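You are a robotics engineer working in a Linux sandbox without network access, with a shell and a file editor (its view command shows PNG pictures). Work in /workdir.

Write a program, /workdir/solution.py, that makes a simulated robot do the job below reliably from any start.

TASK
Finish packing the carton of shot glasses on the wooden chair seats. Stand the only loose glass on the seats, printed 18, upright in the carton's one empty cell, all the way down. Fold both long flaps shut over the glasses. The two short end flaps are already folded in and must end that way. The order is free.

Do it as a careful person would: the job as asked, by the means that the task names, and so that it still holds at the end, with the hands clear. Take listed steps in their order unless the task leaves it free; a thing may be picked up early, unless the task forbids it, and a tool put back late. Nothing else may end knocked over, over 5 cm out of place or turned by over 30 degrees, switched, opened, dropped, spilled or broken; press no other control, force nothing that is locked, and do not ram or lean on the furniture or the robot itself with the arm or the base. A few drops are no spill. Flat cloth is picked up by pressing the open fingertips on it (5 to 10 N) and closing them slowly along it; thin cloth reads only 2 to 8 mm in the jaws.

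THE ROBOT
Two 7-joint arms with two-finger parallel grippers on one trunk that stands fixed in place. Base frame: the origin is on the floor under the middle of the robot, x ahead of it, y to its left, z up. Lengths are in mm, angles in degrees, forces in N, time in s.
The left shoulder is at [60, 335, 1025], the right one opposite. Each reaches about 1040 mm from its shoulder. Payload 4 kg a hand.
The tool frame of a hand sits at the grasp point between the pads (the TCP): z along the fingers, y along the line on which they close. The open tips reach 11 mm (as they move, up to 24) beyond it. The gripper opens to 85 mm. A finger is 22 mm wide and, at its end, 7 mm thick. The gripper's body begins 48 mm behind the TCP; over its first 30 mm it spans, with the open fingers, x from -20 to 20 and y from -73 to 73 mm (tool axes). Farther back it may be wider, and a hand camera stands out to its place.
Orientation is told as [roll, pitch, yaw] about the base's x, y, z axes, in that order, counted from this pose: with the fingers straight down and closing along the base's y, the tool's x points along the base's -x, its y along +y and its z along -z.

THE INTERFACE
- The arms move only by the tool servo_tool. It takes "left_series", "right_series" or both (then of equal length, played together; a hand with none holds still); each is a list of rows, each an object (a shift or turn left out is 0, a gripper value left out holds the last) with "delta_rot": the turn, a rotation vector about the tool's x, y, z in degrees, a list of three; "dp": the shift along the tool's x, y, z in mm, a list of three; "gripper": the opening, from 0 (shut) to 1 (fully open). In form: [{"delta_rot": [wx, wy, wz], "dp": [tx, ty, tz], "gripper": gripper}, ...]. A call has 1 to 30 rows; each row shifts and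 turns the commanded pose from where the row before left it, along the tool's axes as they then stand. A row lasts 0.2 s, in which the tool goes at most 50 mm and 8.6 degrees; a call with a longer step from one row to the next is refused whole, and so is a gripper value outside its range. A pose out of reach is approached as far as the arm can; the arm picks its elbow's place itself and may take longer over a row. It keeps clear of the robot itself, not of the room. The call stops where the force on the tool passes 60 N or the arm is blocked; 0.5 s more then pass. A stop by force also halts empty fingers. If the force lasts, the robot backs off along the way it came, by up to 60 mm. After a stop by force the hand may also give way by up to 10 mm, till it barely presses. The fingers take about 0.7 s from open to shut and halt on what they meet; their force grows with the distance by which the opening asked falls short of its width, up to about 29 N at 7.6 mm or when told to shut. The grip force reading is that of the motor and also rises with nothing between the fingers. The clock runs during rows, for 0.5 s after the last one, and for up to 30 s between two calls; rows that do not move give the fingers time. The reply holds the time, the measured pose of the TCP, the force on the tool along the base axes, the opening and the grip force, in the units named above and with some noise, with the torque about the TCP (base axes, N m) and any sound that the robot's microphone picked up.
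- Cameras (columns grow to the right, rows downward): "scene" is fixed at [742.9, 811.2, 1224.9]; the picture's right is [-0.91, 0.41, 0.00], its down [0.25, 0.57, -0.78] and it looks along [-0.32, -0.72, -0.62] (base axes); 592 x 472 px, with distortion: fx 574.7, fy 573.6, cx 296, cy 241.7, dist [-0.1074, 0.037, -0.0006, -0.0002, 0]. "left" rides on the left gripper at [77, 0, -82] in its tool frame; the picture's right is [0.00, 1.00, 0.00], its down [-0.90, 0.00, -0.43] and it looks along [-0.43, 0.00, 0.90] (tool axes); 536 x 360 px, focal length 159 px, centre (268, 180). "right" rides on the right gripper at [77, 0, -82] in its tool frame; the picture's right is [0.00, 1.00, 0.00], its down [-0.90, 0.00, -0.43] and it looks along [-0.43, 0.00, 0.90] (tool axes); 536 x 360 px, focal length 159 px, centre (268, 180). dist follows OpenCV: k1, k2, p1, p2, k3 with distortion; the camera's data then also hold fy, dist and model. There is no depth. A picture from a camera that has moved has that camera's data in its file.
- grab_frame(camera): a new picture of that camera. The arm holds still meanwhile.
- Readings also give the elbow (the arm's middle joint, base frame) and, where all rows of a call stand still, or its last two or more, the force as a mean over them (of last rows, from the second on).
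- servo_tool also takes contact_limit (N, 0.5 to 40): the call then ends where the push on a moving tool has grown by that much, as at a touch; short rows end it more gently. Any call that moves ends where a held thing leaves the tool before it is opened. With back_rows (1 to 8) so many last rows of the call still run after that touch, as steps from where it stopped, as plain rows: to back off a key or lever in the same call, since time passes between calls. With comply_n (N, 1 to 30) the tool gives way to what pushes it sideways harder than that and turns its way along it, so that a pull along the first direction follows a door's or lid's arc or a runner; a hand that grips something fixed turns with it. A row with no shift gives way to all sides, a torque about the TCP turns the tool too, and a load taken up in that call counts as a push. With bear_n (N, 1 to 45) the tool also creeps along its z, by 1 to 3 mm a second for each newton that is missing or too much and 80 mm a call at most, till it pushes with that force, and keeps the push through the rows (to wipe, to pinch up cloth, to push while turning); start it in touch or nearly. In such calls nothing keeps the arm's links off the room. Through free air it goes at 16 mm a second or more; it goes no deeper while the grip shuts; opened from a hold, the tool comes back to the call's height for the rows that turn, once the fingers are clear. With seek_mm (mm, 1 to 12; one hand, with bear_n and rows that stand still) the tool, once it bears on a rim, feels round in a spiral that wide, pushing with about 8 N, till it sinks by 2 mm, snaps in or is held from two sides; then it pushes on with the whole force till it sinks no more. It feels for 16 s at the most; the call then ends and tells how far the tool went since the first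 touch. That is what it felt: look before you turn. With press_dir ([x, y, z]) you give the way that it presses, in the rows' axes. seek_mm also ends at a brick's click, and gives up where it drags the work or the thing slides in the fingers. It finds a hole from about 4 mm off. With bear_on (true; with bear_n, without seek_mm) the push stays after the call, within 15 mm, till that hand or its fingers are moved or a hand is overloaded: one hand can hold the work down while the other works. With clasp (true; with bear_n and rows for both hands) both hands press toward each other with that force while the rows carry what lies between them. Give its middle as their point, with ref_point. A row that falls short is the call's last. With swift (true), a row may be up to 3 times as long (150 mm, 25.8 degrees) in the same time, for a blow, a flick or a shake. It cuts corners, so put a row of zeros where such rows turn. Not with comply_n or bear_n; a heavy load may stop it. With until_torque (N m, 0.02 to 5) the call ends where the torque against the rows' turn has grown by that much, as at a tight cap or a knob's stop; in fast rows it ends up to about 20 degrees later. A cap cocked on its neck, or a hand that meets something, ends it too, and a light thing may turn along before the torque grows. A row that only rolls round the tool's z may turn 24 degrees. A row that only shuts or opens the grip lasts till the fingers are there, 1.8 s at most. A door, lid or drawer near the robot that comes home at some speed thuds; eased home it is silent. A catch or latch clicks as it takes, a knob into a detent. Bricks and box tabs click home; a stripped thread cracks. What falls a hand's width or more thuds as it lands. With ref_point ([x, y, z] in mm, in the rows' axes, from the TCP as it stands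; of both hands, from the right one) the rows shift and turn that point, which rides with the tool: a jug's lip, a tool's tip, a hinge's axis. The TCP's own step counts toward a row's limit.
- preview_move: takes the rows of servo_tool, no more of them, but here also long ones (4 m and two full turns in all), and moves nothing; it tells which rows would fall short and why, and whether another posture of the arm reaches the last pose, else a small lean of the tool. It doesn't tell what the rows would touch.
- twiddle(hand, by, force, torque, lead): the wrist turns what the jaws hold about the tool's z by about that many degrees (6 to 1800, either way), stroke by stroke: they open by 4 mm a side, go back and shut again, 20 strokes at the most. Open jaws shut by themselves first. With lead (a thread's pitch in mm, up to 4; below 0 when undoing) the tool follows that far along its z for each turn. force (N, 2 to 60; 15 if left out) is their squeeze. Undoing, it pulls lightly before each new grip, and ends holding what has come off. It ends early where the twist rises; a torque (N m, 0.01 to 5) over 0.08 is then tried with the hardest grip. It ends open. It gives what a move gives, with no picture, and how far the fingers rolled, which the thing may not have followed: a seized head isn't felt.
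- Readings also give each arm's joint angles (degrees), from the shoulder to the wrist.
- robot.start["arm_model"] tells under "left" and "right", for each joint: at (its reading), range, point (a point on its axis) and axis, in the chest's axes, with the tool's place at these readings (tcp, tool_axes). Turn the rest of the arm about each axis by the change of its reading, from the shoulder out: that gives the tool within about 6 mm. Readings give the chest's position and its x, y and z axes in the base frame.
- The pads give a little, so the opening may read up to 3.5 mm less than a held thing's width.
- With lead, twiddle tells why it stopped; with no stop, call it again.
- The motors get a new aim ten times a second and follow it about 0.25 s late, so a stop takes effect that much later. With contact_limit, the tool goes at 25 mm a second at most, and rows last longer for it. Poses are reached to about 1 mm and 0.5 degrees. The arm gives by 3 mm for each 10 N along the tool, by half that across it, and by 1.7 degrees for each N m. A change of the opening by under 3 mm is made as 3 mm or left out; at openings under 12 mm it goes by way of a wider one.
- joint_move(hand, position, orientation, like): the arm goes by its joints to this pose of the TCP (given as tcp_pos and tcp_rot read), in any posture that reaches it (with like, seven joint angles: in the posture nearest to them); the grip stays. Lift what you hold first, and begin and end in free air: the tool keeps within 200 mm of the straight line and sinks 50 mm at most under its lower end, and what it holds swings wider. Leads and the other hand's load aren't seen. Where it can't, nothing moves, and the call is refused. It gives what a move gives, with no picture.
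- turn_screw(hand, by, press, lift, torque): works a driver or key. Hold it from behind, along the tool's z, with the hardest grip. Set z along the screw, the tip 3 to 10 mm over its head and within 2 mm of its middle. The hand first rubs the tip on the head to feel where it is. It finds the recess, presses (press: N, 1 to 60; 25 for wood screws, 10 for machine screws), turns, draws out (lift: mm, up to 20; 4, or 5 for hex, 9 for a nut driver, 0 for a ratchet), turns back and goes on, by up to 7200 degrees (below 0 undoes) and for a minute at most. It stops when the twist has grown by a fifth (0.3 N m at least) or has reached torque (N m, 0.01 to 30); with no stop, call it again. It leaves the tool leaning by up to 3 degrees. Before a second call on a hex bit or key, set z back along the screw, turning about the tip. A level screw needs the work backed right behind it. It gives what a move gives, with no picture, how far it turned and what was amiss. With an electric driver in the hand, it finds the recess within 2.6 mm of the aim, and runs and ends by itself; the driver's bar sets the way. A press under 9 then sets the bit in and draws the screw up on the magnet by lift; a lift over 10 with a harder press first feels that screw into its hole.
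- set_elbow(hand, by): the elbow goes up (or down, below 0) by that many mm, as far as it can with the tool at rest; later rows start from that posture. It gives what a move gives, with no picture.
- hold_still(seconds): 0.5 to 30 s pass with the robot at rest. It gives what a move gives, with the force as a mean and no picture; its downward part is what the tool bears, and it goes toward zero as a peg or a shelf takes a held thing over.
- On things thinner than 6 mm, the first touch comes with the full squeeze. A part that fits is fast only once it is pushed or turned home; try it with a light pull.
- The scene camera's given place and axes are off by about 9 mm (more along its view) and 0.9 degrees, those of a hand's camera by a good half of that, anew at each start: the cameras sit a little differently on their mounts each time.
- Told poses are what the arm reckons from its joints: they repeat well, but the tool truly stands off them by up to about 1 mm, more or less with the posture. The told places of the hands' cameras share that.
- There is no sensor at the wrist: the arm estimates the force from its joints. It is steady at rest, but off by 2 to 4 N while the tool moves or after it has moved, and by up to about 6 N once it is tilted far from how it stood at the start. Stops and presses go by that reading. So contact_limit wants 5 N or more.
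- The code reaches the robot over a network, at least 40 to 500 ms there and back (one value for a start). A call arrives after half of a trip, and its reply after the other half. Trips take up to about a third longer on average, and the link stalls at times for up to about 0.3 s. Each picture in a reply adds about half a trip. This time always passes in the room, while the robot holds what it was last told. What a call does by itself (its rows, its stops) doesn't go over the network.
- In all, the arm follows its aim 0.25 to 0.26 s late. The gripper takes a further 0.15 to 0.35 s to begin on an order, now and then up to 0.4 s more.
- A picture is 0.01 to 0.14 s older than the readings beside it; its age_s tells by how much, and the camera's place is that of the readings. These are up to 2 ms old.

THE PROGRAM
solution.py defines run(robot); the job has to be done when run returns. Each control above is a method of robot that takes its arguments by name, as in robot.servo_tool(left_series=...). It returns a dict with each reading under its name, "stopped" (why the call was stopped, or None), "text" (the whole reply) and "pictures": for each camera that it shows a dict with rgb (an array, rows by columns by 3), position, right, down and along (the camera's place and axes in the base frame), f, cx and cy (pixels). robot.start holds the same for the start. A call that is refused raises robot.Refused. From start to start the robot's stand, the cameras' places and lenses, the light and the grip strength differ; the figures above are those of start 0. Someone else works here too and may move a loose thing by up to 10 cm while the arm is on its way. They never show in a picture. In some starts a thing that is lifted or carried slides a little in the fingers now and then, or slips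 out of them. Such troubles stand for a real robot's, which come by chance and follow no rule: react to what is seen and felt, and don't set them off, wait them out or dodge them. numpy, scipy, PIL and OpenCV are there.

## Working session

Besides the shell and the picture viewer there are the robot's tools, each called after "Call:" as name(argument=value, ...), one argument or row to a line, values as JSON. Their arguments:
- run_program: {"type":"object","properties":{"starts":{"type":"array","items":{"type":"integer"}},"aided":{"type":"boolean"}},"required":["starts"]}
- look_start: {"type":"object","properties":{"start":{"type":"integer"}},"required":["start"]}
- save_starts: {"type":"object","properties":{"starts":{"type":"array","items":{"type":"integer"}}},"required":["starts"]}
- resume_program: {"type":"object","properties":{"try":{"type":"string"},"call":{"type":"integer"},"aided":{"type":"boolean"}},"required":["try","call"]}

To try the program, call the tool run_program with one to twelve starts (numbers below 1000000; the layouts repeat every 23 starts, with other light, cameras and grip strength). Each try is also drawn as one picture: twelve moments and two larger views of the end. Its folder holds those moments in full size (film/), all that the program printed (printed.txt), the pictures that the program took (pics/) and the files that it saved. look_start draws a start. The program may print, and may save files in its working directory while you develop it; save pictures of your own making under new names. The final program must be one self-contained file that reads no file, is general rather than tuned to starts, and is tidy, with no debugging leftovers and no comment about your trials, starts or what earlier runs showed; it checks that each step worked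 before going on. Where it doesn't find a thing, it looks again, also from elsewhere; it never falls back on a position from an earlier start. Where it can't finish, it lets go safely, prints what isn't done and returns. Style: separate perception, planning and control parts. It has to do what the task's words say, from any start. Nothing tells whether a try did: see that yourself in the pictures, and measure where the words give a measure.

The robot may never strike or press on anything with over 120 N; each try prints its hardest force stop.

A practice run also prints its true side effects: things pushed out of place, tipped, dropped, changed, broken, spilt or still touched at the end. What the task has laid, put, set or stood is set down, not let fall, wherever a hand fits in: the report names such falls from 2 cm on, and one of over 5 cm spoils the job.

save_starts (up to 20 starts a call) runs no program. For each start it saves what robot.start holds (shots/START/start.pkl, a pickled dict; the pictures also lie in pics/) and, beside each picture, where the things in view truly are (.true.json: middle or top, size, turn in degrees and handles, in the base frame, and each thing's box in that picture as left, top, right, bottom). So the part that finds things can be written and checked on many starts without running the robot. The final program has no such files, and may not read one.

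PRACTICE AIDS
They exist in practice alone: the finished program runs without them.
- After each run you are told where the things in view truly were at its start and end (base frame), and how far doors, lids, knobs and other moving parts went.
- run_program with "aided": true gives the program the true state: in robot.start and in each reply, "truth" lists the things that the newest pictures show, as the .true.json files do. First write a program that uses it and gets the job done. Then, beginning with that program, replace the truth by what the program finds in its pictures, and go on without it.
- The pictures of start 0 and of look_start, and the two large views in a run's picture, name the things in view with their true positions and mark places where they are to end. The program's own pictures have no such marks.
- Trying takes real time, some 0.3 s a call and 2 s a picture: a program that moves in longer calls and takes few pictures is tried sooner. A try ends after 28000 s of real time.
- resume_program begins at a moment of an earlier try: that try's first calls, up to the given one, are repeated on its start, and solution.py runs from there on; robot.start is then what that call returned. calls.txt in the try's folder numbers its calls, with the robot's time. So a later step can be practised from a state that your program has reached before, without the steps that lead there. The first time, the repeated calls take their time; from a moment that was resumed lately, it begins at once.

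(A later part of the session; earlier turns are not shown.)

```bash
cd /workdir && cat dev/p2_perc.py dev/p2b_perc.py
```

```text
def on_wood(view, rim):
    """The share of what shows in and around a rim that looks like the varnished seat."""
    ring = rim_strokes()[:, 2]
    colour = view.sample(view.rgb, view.project(rim + np.array([0.6 * ring, 1.3 * ring])))
    red, _, blue = np.moveaxis(np.nan_to_num(colour), -1, 0)
    return float(np.mean(((red > 1.7 * blue) & (red > 70)) | (red > 200)))


def find_loose_glass(view, carton, around, half):
    """The middle of the rim of a glass standing on the seat, or None."""
    centre = at_height(around, carton.seat_z + GLASS_HEIGHT + RIM_LINE_Z)
    pitch = float(np.clip(0.7 * view.mm_per_pixel(centre), 0.8, 1.3))
    score, to_base = rim_map(view, centre, half, pitch)
    for _ in range(25):
        row, col = np.unravel_index(np.argmax(score), score.shape)
        if score[row, col] < 0.58:
            break
        cv2.circle(score, (int(col), int(row)), int(20 / pitch), 0.0, -1)
        guess = to_base(row, col)
        x, y, _ = np.abs(carton.to_local(guess))
        if (x < HALF_LENGTH + 15 and y < HALF_WIDTH + 15) or on_wood(view, guess) < 0.45:
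            continue
        rim, share = fit_rim([view], guess, np.array([10.0, 10.0, 0.1]))
        if share > 0.5:
            return rim
    return None


def find_held_rim(view, expected, axes):
    """The middle of the held glass's rim, which may have slid along the pads, or None."""
    strokes = rim_strokes()
    best, best_score = None, 0.0
    for slide_z in np.arange(-27.0, 10.0, 1.0):
        for slide_x in np.arange(-7.0, 7.5, 1.0):
            centre = expected + axes @ [slide_x, 0.0, slide_z]
            contrast = measure_lines(view, centre + strokes, -1, 0.5)[2]
            score = np.clip(contrast / 0.08, 0, 1).mean() - 0.012 * abs(slide_x)
            if score > best_score:
                best, best_score = centre, score
    if best_score < 0.4:
        return None
    rim, share = fit_rim([view], best, np.full(3, 1.5))
    return rim if share > 0.4 else None


def chroma(view, points):
    """How red and how yellow the points show, whatever their brightness."""
    colour = view.sample(cv2.GaussianBlur(view.rgb, (0, 0), 1.0), view.project(points))
    red, green, blue = np.moveaxis(colour, -1, 0)
    return np.stack([red - green, green - blue], axis=-1) / (red + green + blue + 20)[..., None]


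def level_patch(x, y, half_x, half_y, z):
    xs, ys = np.meshgrid(np.linspace(-half_x, half_x, 13), np.linspace(-half_y, half_y, 13))
    return np.stack([x + xs, y + ys, np.full_like(xs, z)], axis=-1)


def find_empty_cell(views, carton):
    """The cell that shows bare card (a glass turns that grey and orange), or None."""
    patches = carton.to_base([level_patch(x, y, 19, 19, DIVIDER_Z) for x, y in OPEN_CELLS])
    tint = np.nanmean([chroma(view, patches) for view in views], axis=(0, 2, 3))
    bare = tint[:, 1] - tint[:, 0]
    second, first = np.argsort(bare)[-2:]
    return OPEN_CELLS[first] if bare[first] - bare[second] > 0.012 else None


# ---- Flaps ---------------------------------------------------------------------------

def flap_outline(flap, inset):
    """Points along a flap's three free edges, `inset` within them."""
    half = HALF_LENGTH - 1 - inset
    long_edge = [flap.point(x, flap.width - inset) for x in np.linspace(-100, 100, 20)]
    ends = [flap.point(end, r) for end in (-half, half)
            for r in np.linspace(0.3, 0.92, 10) * flap.width]
    return np.array(long_edge + ends)


def flap_scores(view, carton, flaps):
    """For each flap, how well the view bears it out (0 to 1): the colour changes across its
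    outline, and its face is smooth card."""
    on = view.project(carton.to_base([flap_outline(flap, 0.0) for flap in flaps]))
    inward = view.project(carton.to_base([flap_outline(flap, 2.5) for flap in flaps])) - on
    inward *= 1.5 / np.maximum(np.linalg.norm(inward, axis=-1, keepdims=True), 1e-6)
    log_rgb = np.log(view.rgb + 20)
    step = np.abs(view.sample(log_rgb, on + inward) - view.sample(log_rgb, on - inward)).max(axis=-1)
    outline = np.nan_to_num(np.clip(step / 0.4, 0, 1), nan=0.5).mean(axis=1)

    end_flaps = carton.to_base([level_patch(x, 0, 12, 50, 0) for x in (-92, 92)])
    card = np.nanmedian(chroma(view, end_flaps).reshape(-1, 2), axis=0)
    face = carton.to_base([[flap.point(x, r * flap.width) for x in np.linspace(-95, 95, 12)
                            for r in (0.3, 0.5, 0.7, 0.9)] for flap in flaps])
    soft = cv2.GaussianBlur(view.shade, (0, 0), 1.0)
    rough = cv2.blur(np.abs(soft - cv2.GaussianBlur(soft, (0, 0), 2.0)), (3, 3))
    roughness = view.sample(rough, view.project(face))
    is_card = (np.linalg.norm(chroma(view, face) - card, axis=-1) < 0.05) & (roughness < 0.03)
    return outline * np.where(np.isnan(roughness), 0.7, is_card).mean(axis=1)


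def fit_flap(views, carton, side, width):
    """The flap at the angle that fits the views best, and its score."""
    flaps = [Flap(side, width, float(angle)) for angle in np.arange(0, 171, 1.5)]
    scores = np.mean([flap_scores(view, carton, flaps) for view in views], axis=0)
    return flaps[int(np.argmax(scores))], float(scores.max())


def find_flaps(views, carton):
    """Both long flaps, by side; the wide one may be on either."""
    options = [{side: fit_flap(views, carton, side, WIDE_FLAP if side == wide else NARROW_FLAP)
                for side in (-1, 1)} for wide in (-1, 1)]
    best = max(options, key=lambda fits: sum(score for _, score in fits.values()))
    return {side: flap for side, (flap, _) in best.items()}


# ---- A fallen glass ------------------------------------------------------------------

def paleness(view):
    """Low on the varnished seat, and higher where that shows through glass."""
    return np.log((view.rgb[..., 2] + 15) / (view.rgb[..., 0] + 15))


def pale_spots(views, carton, count=4):
    """Glass-sized spots on the seat right of the carton that are pale in all views but one,
    as no gleam is. They are given in the carton's frame."""
    centre = carton.to_base([10, -260, LYING_HEIGHT - CARTON_HEIGHT])
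    plans, to_bases = zip(*(view.from_above(paleness(view), centre, carton.yaw, 200, 2.0) for view in views))
    pale = cv2.GaussianBlur(np.sort(np.nan_to_num(plans), axis=0)[1], (0, 0), 5.0)
    around = [np.roll(pale, (round(22 * np.cos(a)), round(22 * np.sin(a))), axis=(0, 1))
              for a in np.linspace(0, 2 * np.pi, 12, endpoint=False)]
    score = np.where(pale < -0.25, pale - np.percentile(around, 80, axis=0), -1.0)
    score, spots = score[22:-22, 22:-22].copy(), []
    for _ in range(count):
        row, col = np.unravel_index(np.argmax(score), score.shape)
        spots.append(carton.to_local(to_bases[0](row + 22, col + 22))[:2])
        cv2.circle(score, (int(col), int(row)), 15, -1.0, -1)
    return spots


def glass_outline(glass, camera):
    """Curves of the glass as a camera sees them, in the carton's frame: its silhouette (two
    sides, half of the foot's edge, half of the rim), then the other half of the rim."""
    axis, sight = glass.axis, glass.middle - camera
    side = np.cross(axis, sight)
    side /= np.linalg.norm(side)
    turn = np.linspace(0.15, np.pi - 0.15, 8)[:, None]
    arc = np.cos(turn) * side - np.sin(turn) * np.sign(axis @ sight) * np.cross(side, axis)
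    foot, rim = (2 - GLASS_HEIGHT / 2) * axis, (GLASS_HEIGHT / 2 + RIM_LINE_Z) * axis
    sides = [np.linspace(foot + FOOT_RADIUS * way, rim + RIM_RADIUS * way, 8) for way in (side, -side)]
    return glass.middle + [*sides, foot - FOOT_RADIUS * arc, rim + RIM_RADIUS * arc, rim - RIM_RADIUS * arc]


def glass_scores(view, carton, glasses, shifts, blur):
    """For each glass at each shift, how well the view bears it out (to 1): it is paler within
    its silhouette, its rim is a dark line, and its thick foot is darker than its open end."""
    pale, shade = (cv2.GaussianBlur(image, (0, 0), blur / 2) for image in (paleness(view), view.shade))
    scores = []
    for glass in glasses:
        curves = glass_outline(glass, carton.to_local(view.camera()[0]))
        pixels = view.project(carton.to_base(curves))
        out = np.gradient(pixels, axis=1)[..., ::-1] * [1, -1]
        out *= np.sign(((pixels - pixels.mean(axis=(0, 1))) * out).sum(axis=-1, keepdims=True))
        out *= 2 * blur / np.maximum(np.linalg.norm(out, axis=-1, keepdims=True), 1e-6)
        on = view.project(carton.to_base(curves + shifts[:, None, None]))
        paler = (view.sample(pale, on - out) - view.sample(pale, on + out))[:, :4]
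        beside = np.minimum(view.sample(shade, on - out), view.sample(shade, on + out))
        line = (beside - view.sample(shade, on))[:, 3:]
        foot_to_rim = view.sample(shade, np.linspace(on[:, 2, 2:6], on[:, 3, 2:6], 20))
        darker = foot_to_rim[-9:].min(axis=0) - foot_to_rim[:9].min(axis=0)
        scores.append(0.45 * np.clip(np.nan_to_num(paler) / 0.12, -0.5, 1).mean(axis=(1, 2))
                      + 0.4 * np.clip(np.nan_to_num(line) * blur / 0.04, 0, 1).mean(axis=(1, 2))
                      + 0.15 * np.clip(np.nan_to_num(darker) / 0.4, -1, 1).mean(axis=1))
    return np.array(scores)


def fit_glass(views, carton, glass):
    """Shift the glass, and turn it by up to 90 degrees, till it fits. Gives it and its score."""
    for reach, turn, count, blur in ((18.0, 90, 13, 2.0), (5.0, 10, 5, 1.3), (1.6, 4, 5, 1.0)):
        turns = np.linspace(-turn, turn, count) if glass.tilt == LYING else [0.0]
        glasses = [replace(glass, heading=glass.heading + by) for by in turns]
        shifts = np.array([(x, y, 0) for x, y in product(np.linspace(-reach, reach, 11), repeat=2)])
        scores = np.mean([glass_scores(view, carton, glasses, shifts, blur) for view in views], axis=0)
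        which, where = np.unravel_index(np.argmax(scores), scores.shape)
        glass = replace(glasses[which], x=glass.x + shifts[where, 0], y=glass.y + shifts[where, 1])
    return glass, scores[which, where]


def find_fallen_glass(views, carton):
    """The glass that lies on the seat or stands on its rim, or None."""
    fits = [fit_glass(views, carton, Glass(x, y, tilt, heading)) for x, y in pale_spots(views, carton)
            for tilt, heading in ((LYING, 0.0), (LYING, 180.0), (UPSIDE_DOWN, 0.0))]
    glass, score = max(fits, key=lambda fit: fit[1])
    return glass if score > 0.38 else None
```

```bash
cd /workdir && cat dev/p3_plan.py dev/p3b_plan.py
```

```text
# ======================================================================================
# Planning
# ======================================================================================

FULL_OPENING = 85.0
HOLD, LET_GO, OVER_RIM = 25.0, 56.0, 44.0       # openings asked for at the glass
GRIP_DEPTH = 10.0           # the fingertips lie this far under the rim
HAND_HALF_WIDTH = 73.0
WRIST_LENGTH = 310.0        # from the TCP back to where the forearm begins
LANE_X = -45.0
WRIST_END_Y = -335.0        # with the wrist farther right than this, the forearm nears the lamp
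HOVER = 35.0                # over the grasp, the open fingers pass above a standing glass
DIAGONAL = -45.0            # only across a cell's corners do the fingers clear the other glasses
MAX_SETTLE = 18.0           # the most that the glass may sink in its cell once it is let go


def tip_reach(opening):
    """How far the fingertips stand beyond the TCP; they advance as they close."""
    return float(np.interp(opening, [0, 28, 51, 64, 85], [24.0, 23.6, 20.8, 18.0, 11.0]))


HOLD_REACH = tip_reach(2 * RIM_RADIUS)
RIM_UNDER_TCP = HOLD_REACH - GRIP_DEPTH


def pose_at(carton, local, yaw=0.0, roll=0.0, pitch=0.0):
    """A pose of the TCP given in the carton's frame."""
    return carton.to_base(local), tool_axes(roll, pitch, carton.yaw + yaw)


def rest_pose(carton, side):
    """High up on the hand's own side, clear of the carton and of the other hand's work."""
    return pose_at(carton, [-80, side * 240, 300])


def survey_poses(carton):
    """Views of the open carton. The turns and leans show how the camera sits on the hand;
    the first three look straight into the cells."""
    return [pose_at(carton, [40, 0, 160]),
            pose_at(carton, [10, -25, 135], DIAGONAL),
            pose_at(carton, [-10, -65, 145], -100),
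            pose_at(carton, [-10, -10, 145], DIAGONAL, pitch=20),
            pose_at(carton, [-20, -10, 155], DIAGONAL, roll=22),
            pose_at(carton, [20, -50, 170], DIAGONAL, pitch=-18)]


def glass_lookouts(carton):
    """Views that between them cover the seats within the right hand's reach."""
    return [pose_at(carton, [-30, -205, 150], DIAGONAL),
            pose_at(carton, [-90, -290, 150]),
            pose_at(carton, [30, -170, 150]),
            pose_at(carton, [-20, -40, 220])]


def carton_lookouts():
    """Views over the space in front of the robot, for when the carton doesn't show."""
    return [(np.array([x, y, 760.0]), tool_axes()) for x, y in ((480, -100), (480, 50), (400, -200))]


def flap_reach(flap):
    """How far the flap stands out from the carton's middle line, and how high."""
    _, y, z = flap.point(0, flap.width)
    return max(abs(y), HALF_WIDTH) if flap.angle > 90 else HALF_WIDTH, z


def lane_y(flaps):
    return -(flap_reach(flaps[-1])[0] + HAND_HALF_WIDTH + 20)


def lane(carton, flaps):
    """The spot on the seat, beside the right flap, where the hand goes up and down. Farther
    out it stays low, under whatever leans over the seat."""
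    return carton.to_base([LANE_X, lane_y(flaps), -CARTON_HEIGHT])


def clear_spot(flaps):
    """A glass standing beside the lane, where the hand can turn and lean freely."""
    return Glass(LANE_X, lane_y(flaps) - 70)


def is_handy(flaps, glass):
    """Whether the glass can be taken by its rim from above, clear of the flap."""
    return glass.tilt == UPRIGHT and glass.y < lane_y(flaps) + 12


def grasp_pose(carton, glass, height=0.0):
    """The pose that takes a standing glass by its rim, or is that high above it. Near the
    lamp the hand leans away, so that the forearm stays off it."""
    back, left = max(0.0, glass.x - LANE_X), max(0.0, WRIST_END_Y - glass.y)
    axes = tool_axes(yaw=carton.yaw)
    if np.hypot(back, left) > 10:
        lean = np.degrees(np.arcsin(min(np.hypot(back, left) / WRIST_LENGTH, 0.45)))
        axes = tool_axes(pitch=-lean, yaw=carton.yaw - np.degrees(np.arctan2(left, back)))
    top = carton.to_base(glass.middle + GLASS_HEIGHT / 2 * UP)
    return top - RIM_UNDER_TCP * axes[:, 2] + height * UP, axes


def carry_height(carton, flaps):
    """The TCP's height at which a held glass clears the flaps."""
    highest = max(flap_reach(flap)[1] for flap in flaps.values())
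    return carton.top[2] + highest + 20 + GLASS_HEIGHT + RIM_UNDER_TCP


def fold_path(carton, flap):
    """Poses that take the shut fingertips down behind a flap and round its hinge till it is
    nearly shut. The last is just over the shut flap."""
    radius = flap.width - 18
    reach = tip_reach(0)

    def behind(angle):
        return flap.point(0, radius, angle) + [0, flap.side * 8 * np.sin(np.radians(angle)), reach + 2]

    out, high = flap_reach(flap)
    if flap.angle > 70:
        start = np.array([0, flap.side * (out + 35), max(high - 18, 8) + reach])
        angles = np.linspace(90, 6, 8)
    else:
        angles = np.linspace(flap.angle + 25, 6, 6)
        start = behind(angles[0])
    over = at_height(start, flap.width + reach + 20)
    return [pose_at(carton, point) for point in [over, start, *map(behind, angles)]]


# ---- Putting a fallen glass right ----------------------------------------------------

AROUND_GLASS = 70.0                         # the opening that passes over a glass
RAISED = np.array([0.0, -16.0, 55.0])       # from a grip to clear above it
HAND_BOXES = [((-11, 11), (-43, 43), (-48, 17)),                    # fingers, in the tool's frame
              ((-20, 20), (-68, 68), (-78, -48)),                   # knuckles
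              ((-68, 98), (-38, 38), (-130, -74)),                  # body and camera
              ((-47, 90), (-47, 47), (-180, -130)),
              ((-50, 50), (-50, 50), (-WRIST_LENGTH, -180))]
HAND_POINTS = np.array([point for box in HAND_BOXES
                        for point in product(*(np.linspace(*span, 5) for span in box))])


@dataclass(frozen=True)
class Grip:
    """The hand at a glass's middle, in the carton's frame. It leans by `pitch` about the line
    on which it closes, rolls about the level line across that, and yaws."""
    middle: np.ndarray
    yaw: float = 0.0
    roll: float = 0.0
    pitch: float = 0.0

    def pose(self, carton, raised=0.0):
        turn = Rotation.from_euler("ZXY", [carton.yaw + self.yaw, self.roll, self.pitch], degrees=True)
        axes = turn.as_matrix() @ tool_axes()
        return carton.to_base(self.middle + raised * RAISED) - 12 * axes[:, 2], axes

    def toward(self, other, share):
        return Grip(*(a + share * (b - a) for a, b in zip(astuple(self), astuple(other))))


def hand_room(carton, flaps, grip):
    """The least room that the hand has, at the grip and above it. The seat, whose height is
    well known, counts as 8 mm farther off. The wrist keeps away from the lamp and the backrest."""
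    poses = [grip.pose(carton, raised) for raised in (0.0, 1.0)]
    x, y, z = carton.to_local(np.vstack([tcp + HAND_POINTS @ axes.T for tcp, axes in poses])).T
    out, high = flap_reach(flaps[-1])
    to_carton = np.max([np.abs(x) - HALF_LENGTH, -y - np.interp(z, [0, high], [HALF_WIDTH, out]),
                        z - high], axis=0)
    tcp, axes = poses[1]
    wrist_x, wrist_y, _ = carton.to_local(tcp - WRIST_LENGTH * axes[:, 2])
    return min(to_carton.min(), z.min() + CARTON_HEIGHT + 8,
               wrist_y - WRIST_END_Y, wrist_y + 290 - 0.75 * wrist_x, 110 - wrist_x)


def strain(carton, flaps, grip):
    """Grows with the hand's lean, and steeply as its room runs out."""
    if abs(grip.pitch) > 62 or (room := hand_room(carton, flaps, grip)) < 0:
        return np.inf
    return grip.pitch ** 2 + 3 * grip.roll ** 2 + 100 * max(0.0, 14 - room) ** 2


def crosswise(glass):
    """The yaws, within the wrist's range, at which the fingers close across the glass, each
    with the glass's tilt as seen along it."""
    headings = [glass.heading] if glass.tilt == LYING else range(0, 180, 45)
    return [((heading + turn + 300) % 360 - 300, sign * glass.tilt)
            for heading in headings for turn, sign in ((0, 1), (180, -1))]


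def plan_regrasp(carton, flaps, glass, goals=None):
    """The grips that take the glass and put it on the clear spot: upright if the hand can lean
    enough for that, else lying, at best with its rim toward the robot, to be stood up next."""
    spot = clear_spot(flaps)
    goals = goals or [(spot, 0)] + [(replace(spot, tilt=LYING, heading=heading), detour) for heading, detour
                           in ((180, 12000), (135, 12000), (0, 30000), (-45, 30000))]
    best, least = None, np.inf
    for (yaw, tilt), pitch in product(crosswise(glass), range(-60, 61, 6)):
        takes = [Grip(glass.middle, yaw, roll, pitch)
                 for roll in ((0, -10, 10, -20, 20) if glass.tilt == LYING else (0,))]
        take = min(takes, key=lambda grip: strain(carton, flaps, grip))
        for goal, detour in goals:
            for goal_yaw, goal_tilt in crosswise(goal):
                put = Grip(goal.middle, goal_yaw, 0.0, (pitch + goal_tilt - tilt + 180) % 360 - 180)
                cost = detour + strain(carton, flaps, take) + strain(carton, flaps, put)
                if cost < least:
                    best, least = (take, put), cost
    if best is None:
        raise JobError("the glass lies where the hand has no room")
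    return best


def swing_path(carton, flaps, start, end):
    """Poses from above one grip to above another. The hand yaws only over the clear spot,
    while it hangs straight."""
    spot = clear_spot(flaps).middle
    stops = [start, Grip(spot, start.yaw), Grip(spot, end.yaw), end]
    return [a.toward(b, share).pose(carton, raised=1.0)
            for a, b in zip(stops, stops[1:]) for share in (0, 1 / 3, 2 / 3, 1)]


def close_lookouts(carton, flaps):
    """Low views of the seat from all sides: one from the lane, the rest from the clear spot."""
    spot, z = clear_spot(flaps), GLASS_HEIGHT + RIM_UNDER_TCP + HOVER - CARTON_HEIGHT
    return [pose_at(carton, [LANE_X, lane_y(flaps), z]),
            *(pose_at(carton, [spot.x, spot.y, z], yaw) for yaw in (45, -110, -200, -50))]
```

```bash
cd /workdir && cat dev/p4_ctrl.py dev/p5_job.py
```

```text
# ======================================================================================
# Control
# ======================================================================================

ROW_TIME = 0.2
MAX_ROWS = 30
TOUCH_FORCE = 7.0


class Hand:
    """Moves one hand through poses of the base frame. The robot takes steps from the pose
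    that it was last told, so that pose is kept track of here."""

    def __init__(self, robot, name):
        self.robot, self.name = robot, name
        self.reading = robot.start
        self.aim = self.position, self.axes

    @property
    def position(self):
        return np.array(self.reading[self.name + "_tcp_pos"], float)

    @property
    def axes(self):
        return tool_axes(*self.reading[self.name + "_tcp_rot"])

    @property
    def opening(self):
        return self.reading[self.name + "_opening"]

    @property
    def tip_z(self):
        return self.position[2] - tip_reach(self.opening)

    @property
    def lean(self):
        return np.degrees(np.arccos(min(1.0, -self.axes[2, 2])))

    def picture(self):
        return self.robot.grab_frame(camera=self.name)["pictures"][self.name]

    def miss(self, pose):
        """By how many mm and degrees the hand is off the pose."""
        turn = Rotation.from_matrix(pose[1].T @ self.axes).magnitude()
        return np.linalg.norm(self.position - pose[0]), np.degrees(turn)

    def _rows(self, poses, speed):
        """Rows through the poses, each with the pose that it leads to."""
        position, axes = self.aim
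        for goal, goal_axes in poses:
            turn = Rotation.from_matrix(axes.T @ goal_axes).as_rotvec(degrees=True)
            count = int(max(1, np.ceil(np.linalg.norm(goal - position) / (speed * ROW_TIME)),
                            np.ceil(np.linalg.norm(turn) / 7.5)))
            shift = (goal - position) / count
            step = Rotation.from_rotvec(turn / count, degrees=True).as_matrix()
            for _ in range(count):
                row = {"dp": (axes.T @ shift).tolist(), "delta_rot": (turn / count).tolist()}
                position, axes = position + shift, axes @ step
                yield row, (position, axes)

    def _send(self, rows, goal, **options):
        """Play the rows. True if they ran to their end and the hand is at the goal."""
        self.reading = self.robot.servo_tool(**{self.name + "_series": rows}, **options)
        distance, turn = self.miss(goal)
        arrived = not self.reading["stopped"] and distance < 2.5 and turn < 1.0
        trust = 0.3 if arrived else 1.0
        off = Rotation.from_matrix(goal[1].T @ self.axes).as_rotvec()
        self.aim = (goal[0] + trust * (self.position - goal[0]),
                    goal[1] @ Rotation.from_rotvec(trust * off).as_matrix())
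        return arrived

    def follow(self, poses, speed, opening=None, **options):
        """Go through the poses. True unless the robot stopped the move."""
        steps = list(self._rows(poses, speed))
        if opening is not None:
            steps[0][0]["gripper"] = opening / FULL_OPENING
        for first in range(0, len(steps), MAX_ROWS):
            rows, goals = zip(*steps[first:first + MAX_ROWS])
            self._send(list(rows), goals[-1], **options)
            if self.reading["stopped"]:
                return False
        return True

    def move(self, *poses, speed=180.0, opening=None, within=3.0):
        """Go through the poses in free air, and end `within` so many mm of the last."""
        for _ in range(3):
            if not self.follow(poses, speed, opening):
                raise Stopped(self.reading["stopped"])
            distance, turn = self.miss(poses[-1])
            if distance < within and turn < within / 2:
                return
            poses = poses[-1:]
        raise Stopped(f"the {self.name} hand stays {distance:.0f} mm short of its pose")

    def move_to_height(self, z, speed=120.0, opening=None):
        self.move((at_height(self.aim[0], z), self.aim[1]), speed=speed, opening=opening)

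    def feel_down(self, pose, expected_z, speed=20.0):
        """Go gently down to the pose and stop at a touch. A stop above `expected_z` counts
        only if it comes twice at one height, since the force reading is noisy."""
        stopped_at = np.inf
        for _ in range(6):
            if self.follow([pose], speed, contact_limit=TOUCH_FORCE):
                return
            if self.position[2] < expected_z or stopped_at - self.position[2] < 1.5:
                return
            stopped_at = self.position[2]
            self.follow([(self.aim[0] + 3 * UP, self.aim[1])], speed)

    def set_opening(self, opening):
        self._send([{"gripper": opening / FULL_OPENING}], self.aim)

    def raise_elbow(self):
        self.reading = self.robot.set_elbow(hand=self.name, by=100)


# ======================================================================================
# The job
# ======================================================================================

class Packing:
    def __init__(self, robot):
        self.robot = robot
        self.right, self.left = Hand(robot, "right"), Hand(robot, "left")
        self.mount = np.zeros(6)
        self.carton = self.flaps = self.cell = None
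        self.to_do = ["the glass is not in its cell", "the long flaps are not both shut"]

    def look(self):
        return View(self.right.picture(), self.mount)

    def look_from(self, pose):
        self.right.move(pose, within=15.0)
        return self.look()

    # ---- The carton

    def spot_carton(self):
        """Find the carton roughly, from where the hands are or else from elsewhere."""
        found = [search_carton(View(self.robot.start["pictures"][name])) for name in ("right", "left")]
        lookouts = carton_lookouts()
        while max(score for _, score in found) < 0.55:
            if not lookouts:
                raise JobError("the open carton was not found")
            found.append(search_carton(self.look_from(lookouts.pop(0))))
        self.carton = max(found, key=lambda match: match[1])[0]

    def survey(self):
        """Measure the carton, its flaps, its empty cell and the camera's mount."""
        self.left.move(rest_pose(self.carton, +1), within=15.0)
        for _ in range(3):
            views = [self.look_from(survey_poses(self.carton)[0])]
            carton, score = search_carton(views[0])
            if score < 0.5:
                continue
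            views += [self.look_from(pose) for pose in survey_poses(carton)[1:]]
            self.carton, mount, share = fit_carton(views, carton, calibrate=True)
            views = [View(view.picture, mount) for view in views]
            self.cell = find_empty_cell(views[:3], self.carton)
            if share > 0.55 and self.cell is not None:
                self.mount = mount
                self.flaps = find_flaps(views, self.carton)
                return
        raise JobError("the carton's empty cell could not be made out")

    def track_carton(self, view):
        """Bring the carton's place up to date. False if the view doesn't show it well."""
        guess, score = match_carton(view, self.carton.top, 120, [self.carton.top[2]],
                                    self.carton.yaw + np.arange(-24, 25, 3))
        if score < 0.35:
            return False
        carton, _, share = fit_carton([view], guess)
        if share < 0.35:
            return False
        if apart(carton.top, self.carton.top) > 2.5 or abs(carton.yaw - self.carton.yaw) > 1.5:
            self.carton = carton
        return True

    # ---- The glass

    @property
    def holding(self):
        return abs(self.right.opening - 2 * RIM_RADIUS) < 5 and self.right.reading["right_gripper_force"] > 5

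    @property
    def grasp_z(self):
        return self.carton.seat_z + GLASS_HEIGHT + RIM_UNDER_TCP

    @property
    def is_over_carton(self):
        return self.carton.to_local(self.right.position)[1] > -HALF_WIDTH - HAND_HALF_WIDTH

    def over_seat(self, point, z):
        return at_height(point, z), tool_axes(yaw=self.carton.yaw)

    def leave_seat(self, z, speed=180.0):
        """From low over the seat, go to the lane and up it to that height."""
        hand, spot = self.right, lane(self.carton, self.flaps)
        low = max(hand.position[2], self.grasp_z + (20 if self.holding else 30))
        hand.move((at_height(hand.aim[0], low), hand.aim[1]), self.over_seat(spot, low),
                  self.over_seat(spot, z), speed=speed, within=6.0)

    def glass_in(self, view, around, half):
        """The glass, if the view shows it standing within `half` of that point."""
        rim = find_loose_glass(view, self.carton, around, half)
        return None if rim is None else Glass(*self.carton.to_local(rim)[:2])

    def glass_nearby(self):
        return self.glass_in(self.look(), self.right.position, 150)

    def seek_glass(self):
        """Look for the loose glass from high up and come down the lane. If it wasn't seen
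        standing, look closely from all sides."""
        hand, spot = self.right, lane(self.carton, self.flaps)
        high = self.carton.top[2] + 150
        if hand.position[2] < high - 40:
            self.leave_seat(high)
        views, glass = [], None
        for pose in glass_lookouts(self.carton):
            views.append(self.look_from(pose))
            if glass := self.glass_in(views[-1], spot, 380):
                break
        hand.move(self.over_seat(spot, high), self.over_seat(spot, self.grasp_z + HOVER),
                  opening=FULL_OPENING)
        if glass:
            return glass
        for pose in close_lookouts(self.carton, self.flaps):
            views.append(self.look_from(pose))
            glass = glass or self.glass_in(views[-1], spot, 200)
        return glass or find_fallen_glass(views, self.carton)

    def grasp(self, glass):
        """Close in on the glass, looking at every step, and take it by its rim. False if it
        was lost from sight or missed."""
        hand = self.right
        hand.move(grasp_pose(self.carton, glass, HOVER), speed=120.0, opening=FULL_OPENING)
        for _ in range(8):
            glass = self.glass_nearby()
            if glass is None or not is_handy(self.flaps, glass):
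                break
            pose = grasp_pose(self.carton, glass)
            off = apart(pose[0], hand.position)
            if off < 2.5 and hand.position[2] < pose[0][2] + 2:
                hand.set_opening(HOLD)
                if self.holding:
                    return True
                hand.set_opening(FULL_OPENING)
                break
            if off < 8:
                hand.feel_down(pose, pose[0][2])
            else:
                hand.move_to_height(self.grasp_z + HOVER)
                hand.move(grasp_pose(self.carton, glass, HOVER), speed=120.0)
        hand.move_to_height(self.grasp_z + HOVER)
        return False

    def over_cell(self, z, offset=(0.0, 0.0, 0.0)):
        centre = self.carton.to_base([*self.cell, 0]) - offset
        return at_height(centre, z), tool_axes(yaw=self.carton.yaw + DIAGONAL)

    def carry(self):
        """Take the held glass over the flap to just above its cell."""
        high = carry_height(self.carton, self.flaps)
        self.leave_seat(high, speed=100.0)
        self.right.move(self.over_cell(high), speed=130.0)
        if not self.track_carton(self.look()):
            raise JobError("the carton no longer shows where it was")
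        self.right.move(self.over_cell(high), self.over_cell(self.entry_z), speed=100.0)

    @property
    def entry_z(self):
        return self.carton.top[2] + 12 + GLASS_HEIGHT + RIM_UNDER_TCP

    def held_offset(self):
        """Where the held glass's top is, from the TCP; as grasped if it doesn't show."""
        hand = self.right
        expected = hand.position - (RIM_UNDER_TCP - RIM_LINE_Z) * UP
        rim = find_held_rim(self.look(), expected, hand.axes)
        return (expected if rim is None else rim) - RIM_LINE_Z * UP - hand.position

    def insert(self, may_regrasp):
        """Lower the glass into its cell till the fingertips meet the divider, and let go.
        False if it is still held, because it sits badly in the fingers or meets something."""
        hand = self.right
        bottom_z = self.carton.top[2] + DIVIDER_Z + HOLD_REACH
        for trusted in (2.5, 8.0):
            offset = self.held_offset()
            settle = bottom_z + offset[2] - (self.carton.top[2] + PACKED_RIM_Z)
            if may_regrasp and settle > MAX_SETTLE:
                return False
            offset[:2] *= min(1.0, trusted / max(np.hypot(*offset[:2]), 1e-6))
            hand.move(self.over_cell(self.entry_z - 5, offset), speed=40.0, within=1.5)
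            hand.feel_down(self.over_cell(bottom_z - 4, offset), bottom_z + 2.5)
            if not self.holding:
                raise Stopped("the glass left the fingers")
            if hand.position[2] < bottom_z + 8:
                hand.set_opening(LET_GO)
                return True
            hand.move_to_height(self.entry_z, speed=40.0)
        return False

    def set_down(self):
        """Stand the held glass on the clear spot of the seat, and let go."""
        hand, spot = self.right, self.carton.to_base(clear_spot(self.flaps).middle)
        if self.is_over_carton:
            high = carry_height(self.carton, self.flaps)
            hand.move_to_height(high, speed=100.0)
            hand.move(self.over_seat(lane(self.carton, self.flaps), high), speed=130.0)
        axes, low = hand.aim[1], self.grasp_z + 20
        hand.move((at_height(hand.aim[0], max(low, hand.position[2])), axes),
                  (at_height(spot, low), axes), speed=100.0)
        hand.feel_down((at_height(spot, self.grasp_z - 40), axes), self.grasp_z - 38, speed=12.0)
        hand.set_opening(FULL_OPENING)
        hand.move_to_height(self.grasp_z + HOVER, speed=60.0)

    def is_seated(self):
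        """Feel with the fingertips that a rim is in the cell, as low as the others."""
        hand = self.right
        rim_z = self.carton.top[2] + PACKED_RIM_Z
        touch_z = rim_z + tip_reach(OVER_RIM)
        above = max(hand.position[2], touch_z + 25)
        hand.move_to_height(above, speed=40.0)
        hand.move(self.over_cell(above), opening=OVER_RIM)
        hand.set_opening(OVER_RIM)
        hand.feel_down(self.over_cell(touch_z - 5), touch_z + 3, speed=12.0)
        felt = hand.tip_z - rim_z
        hand.move_to_height(max(above, self.entry_z + 40))
        return abs(felt) < 3.0

    def bring_to_cell(self, may_regrasp):
        """Put the held glass into its cell. False if it had to be set down, or slipped out."""
        hand = self.right
        try:
            if hand.lean < 1.5:
                self.carry()
                if self.insert(may_regrasp):
                    return True
            self.set_down()
            return False
        except Stopped as stop:
            if self.holding:
                raise
            print(f"The glass slipped out ({stop}).")
        hand.move_to_height(max(hand.position[2], self.grasp_z + HOVER))
        self.robot.hold_still(seconds=1.5)
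        return apart(hand.position, self.over_cell(0)[0]) < 30 and self.is_seated()

    def pack_glass(self):
        glass, grasps = None, 0
        for _ in range(16):
            glass = glass or self.seek_glass() or self.seek_glass()
            if glass is None:
                raise JobError("the glass was not found on the seats")
            if not is_handy(self.flaps, glass):
                self.regrasp(*plan_regrasp(self.carton, self.flaps, glass))
            elif self.grasp(glass):
                grasps += 1
                if self.bring_to_cell(may_regrasp=grasps < 4):
                    break
            glass = self.glass_nearby() if self.right.position[2] < self.carton.top[2] + 110 else None
        else:
            raise JobError("the glass could not be brought to its cell")
        if not self.is_seated():
            raise JobError("the glass does not stand at the bottom of its cell")

    # ---- A glass that has fallen, or stands by the flap

    def swing(self, start, end):
        """Go from above one grip to above another, keeping the elbow up and off the lamp.
        The hand goes on if the glass slips out."""
        hand = self.right
        for pose in swing_path(self.carton, self.flaps, start, end):
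            held = self.holding
            if max(hand.miss(pose)) < 3:
                continue
            if not hand.follow([pose], speed=100.0) and self.holding == held:
                raise Stopped(hand.reading["stopped"])
            hand.raise_elbow()

    def regrasp(self, take, put):
        """Move the glass from one grip to the other, and end over the clear spot."""
        hand, carton = self.right, self.carton
        straight = Grip(clear_spot(self.flaps).middle)
        hand.move(straight.pose(carton, raised=1.0), opening=AROUND_GLASS)
        self.swing(straight, take)
        position, axes = take.pose(carton)
        hand.feel_down((position, axes), position[2] + 2)
        hand.set_opening(HOLD)
        last = put if self.holding else take
        if self.holding:
            self.swing(take, put)
        if self.holding:
            position, axes = put.pose(carton)
            hand.feel_down((position - 12 * UP, axes), position[2] + 2, speed=12.0)
        hand.set_opening(AROUND_GLASS)
        self.swing(last, straight)

    # ---- The flaps

    def measure_flaps(self):
        views = [self.look_from(pose) for pose in survey_poses(self.carton)[1::-1]]
        self.track_carton(views[-1])
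        self.flaps = {side: fit_flap(views, self.carton, side, flap.width)[0]
                      for side, flap in self.flaps.items()}

    def fold(self, hand, flap):
        """Push the flap shut and press it home. True if it was felt lying flat."""
        over, *arc = fold_path(self.carton, flap)
        hand.move(over, opening=0.0)
        hand.move(*arc, speed=60.0)
        shut_z = self.carton.top[2] + HINGE_Z + 1
        touch_z = shut_z + tip_reach(0)
        hand.feel_down((at_height(arc[-1][0], touch_z - 4), arc[-1][1]), touch_z + 2.5, speed=10.0)
        felt = hand.tip_z - shut_z
        hand.move_to_height(over[0][2])
        return felt < 3.0

    def shut_flaps(self):
        self.measure_flaps()
        still_open = [-1, +1]
        for _ in range(3):
            flat = {}
            for side in still_open:
                if side > 0:
                    self.right.move(rest_pose(self.carton, -1), within=15.0)
                flat[side] = self.fold(self.left if side > 0 else self.right, self.flaps[side])
                if side > 0:
                    self.left.move(rest_pose(self.carton, +1), opening=FULL_OPENING, within=15.0)
            self.right.move_to_height(max(self.right.position[2], self.carton.top[2] + 140),
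                                      opening=FULL_OPENING)
            self.measure_flaps()
            still_open = [side for side, flap in self.flaps.items()
                          if flap.angle > 20 or not flat.get(side, True)]
            if not still_open:
                return
        raise JobError("a long flap does not stay shut")

    # ---- The whole

    def do(self):
        self.spot_carton()
        self.survey()
        self.pack_glass()
        self.to_do.pop(0)
        self.shut_flaps()
        self.to_do.pop(0)

    def withdraw(self):
        """Set down what is held and take both hands clear."""
        if self.flaps is None:
            return
        if self.holding:
            self.set_down()
        for side, hand in ((-1, self.right), (+1, self.left)):
            rest = rest_pose(self.carton, side)
            if side < 0 and not self.is_over_carton:
                self.leave_seat(rest[0][2])
            hand.move((at_height(hand.aim[0], rest[0][2]), hand.aim[1]), rest, within=15.0)


def run(robot):
    job = Packing(robot)
    for step in (job.do, job.withdraw):
        try:
            step()
        except (JobError, robot.Refused) as error:
            print(f"Stopped: {error}.")
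    print("Not done: " + "; ".join(job.to_do) + "." if job.to_do
          else "Done: the glass stands in its cell and both long flaps are shut.")
```

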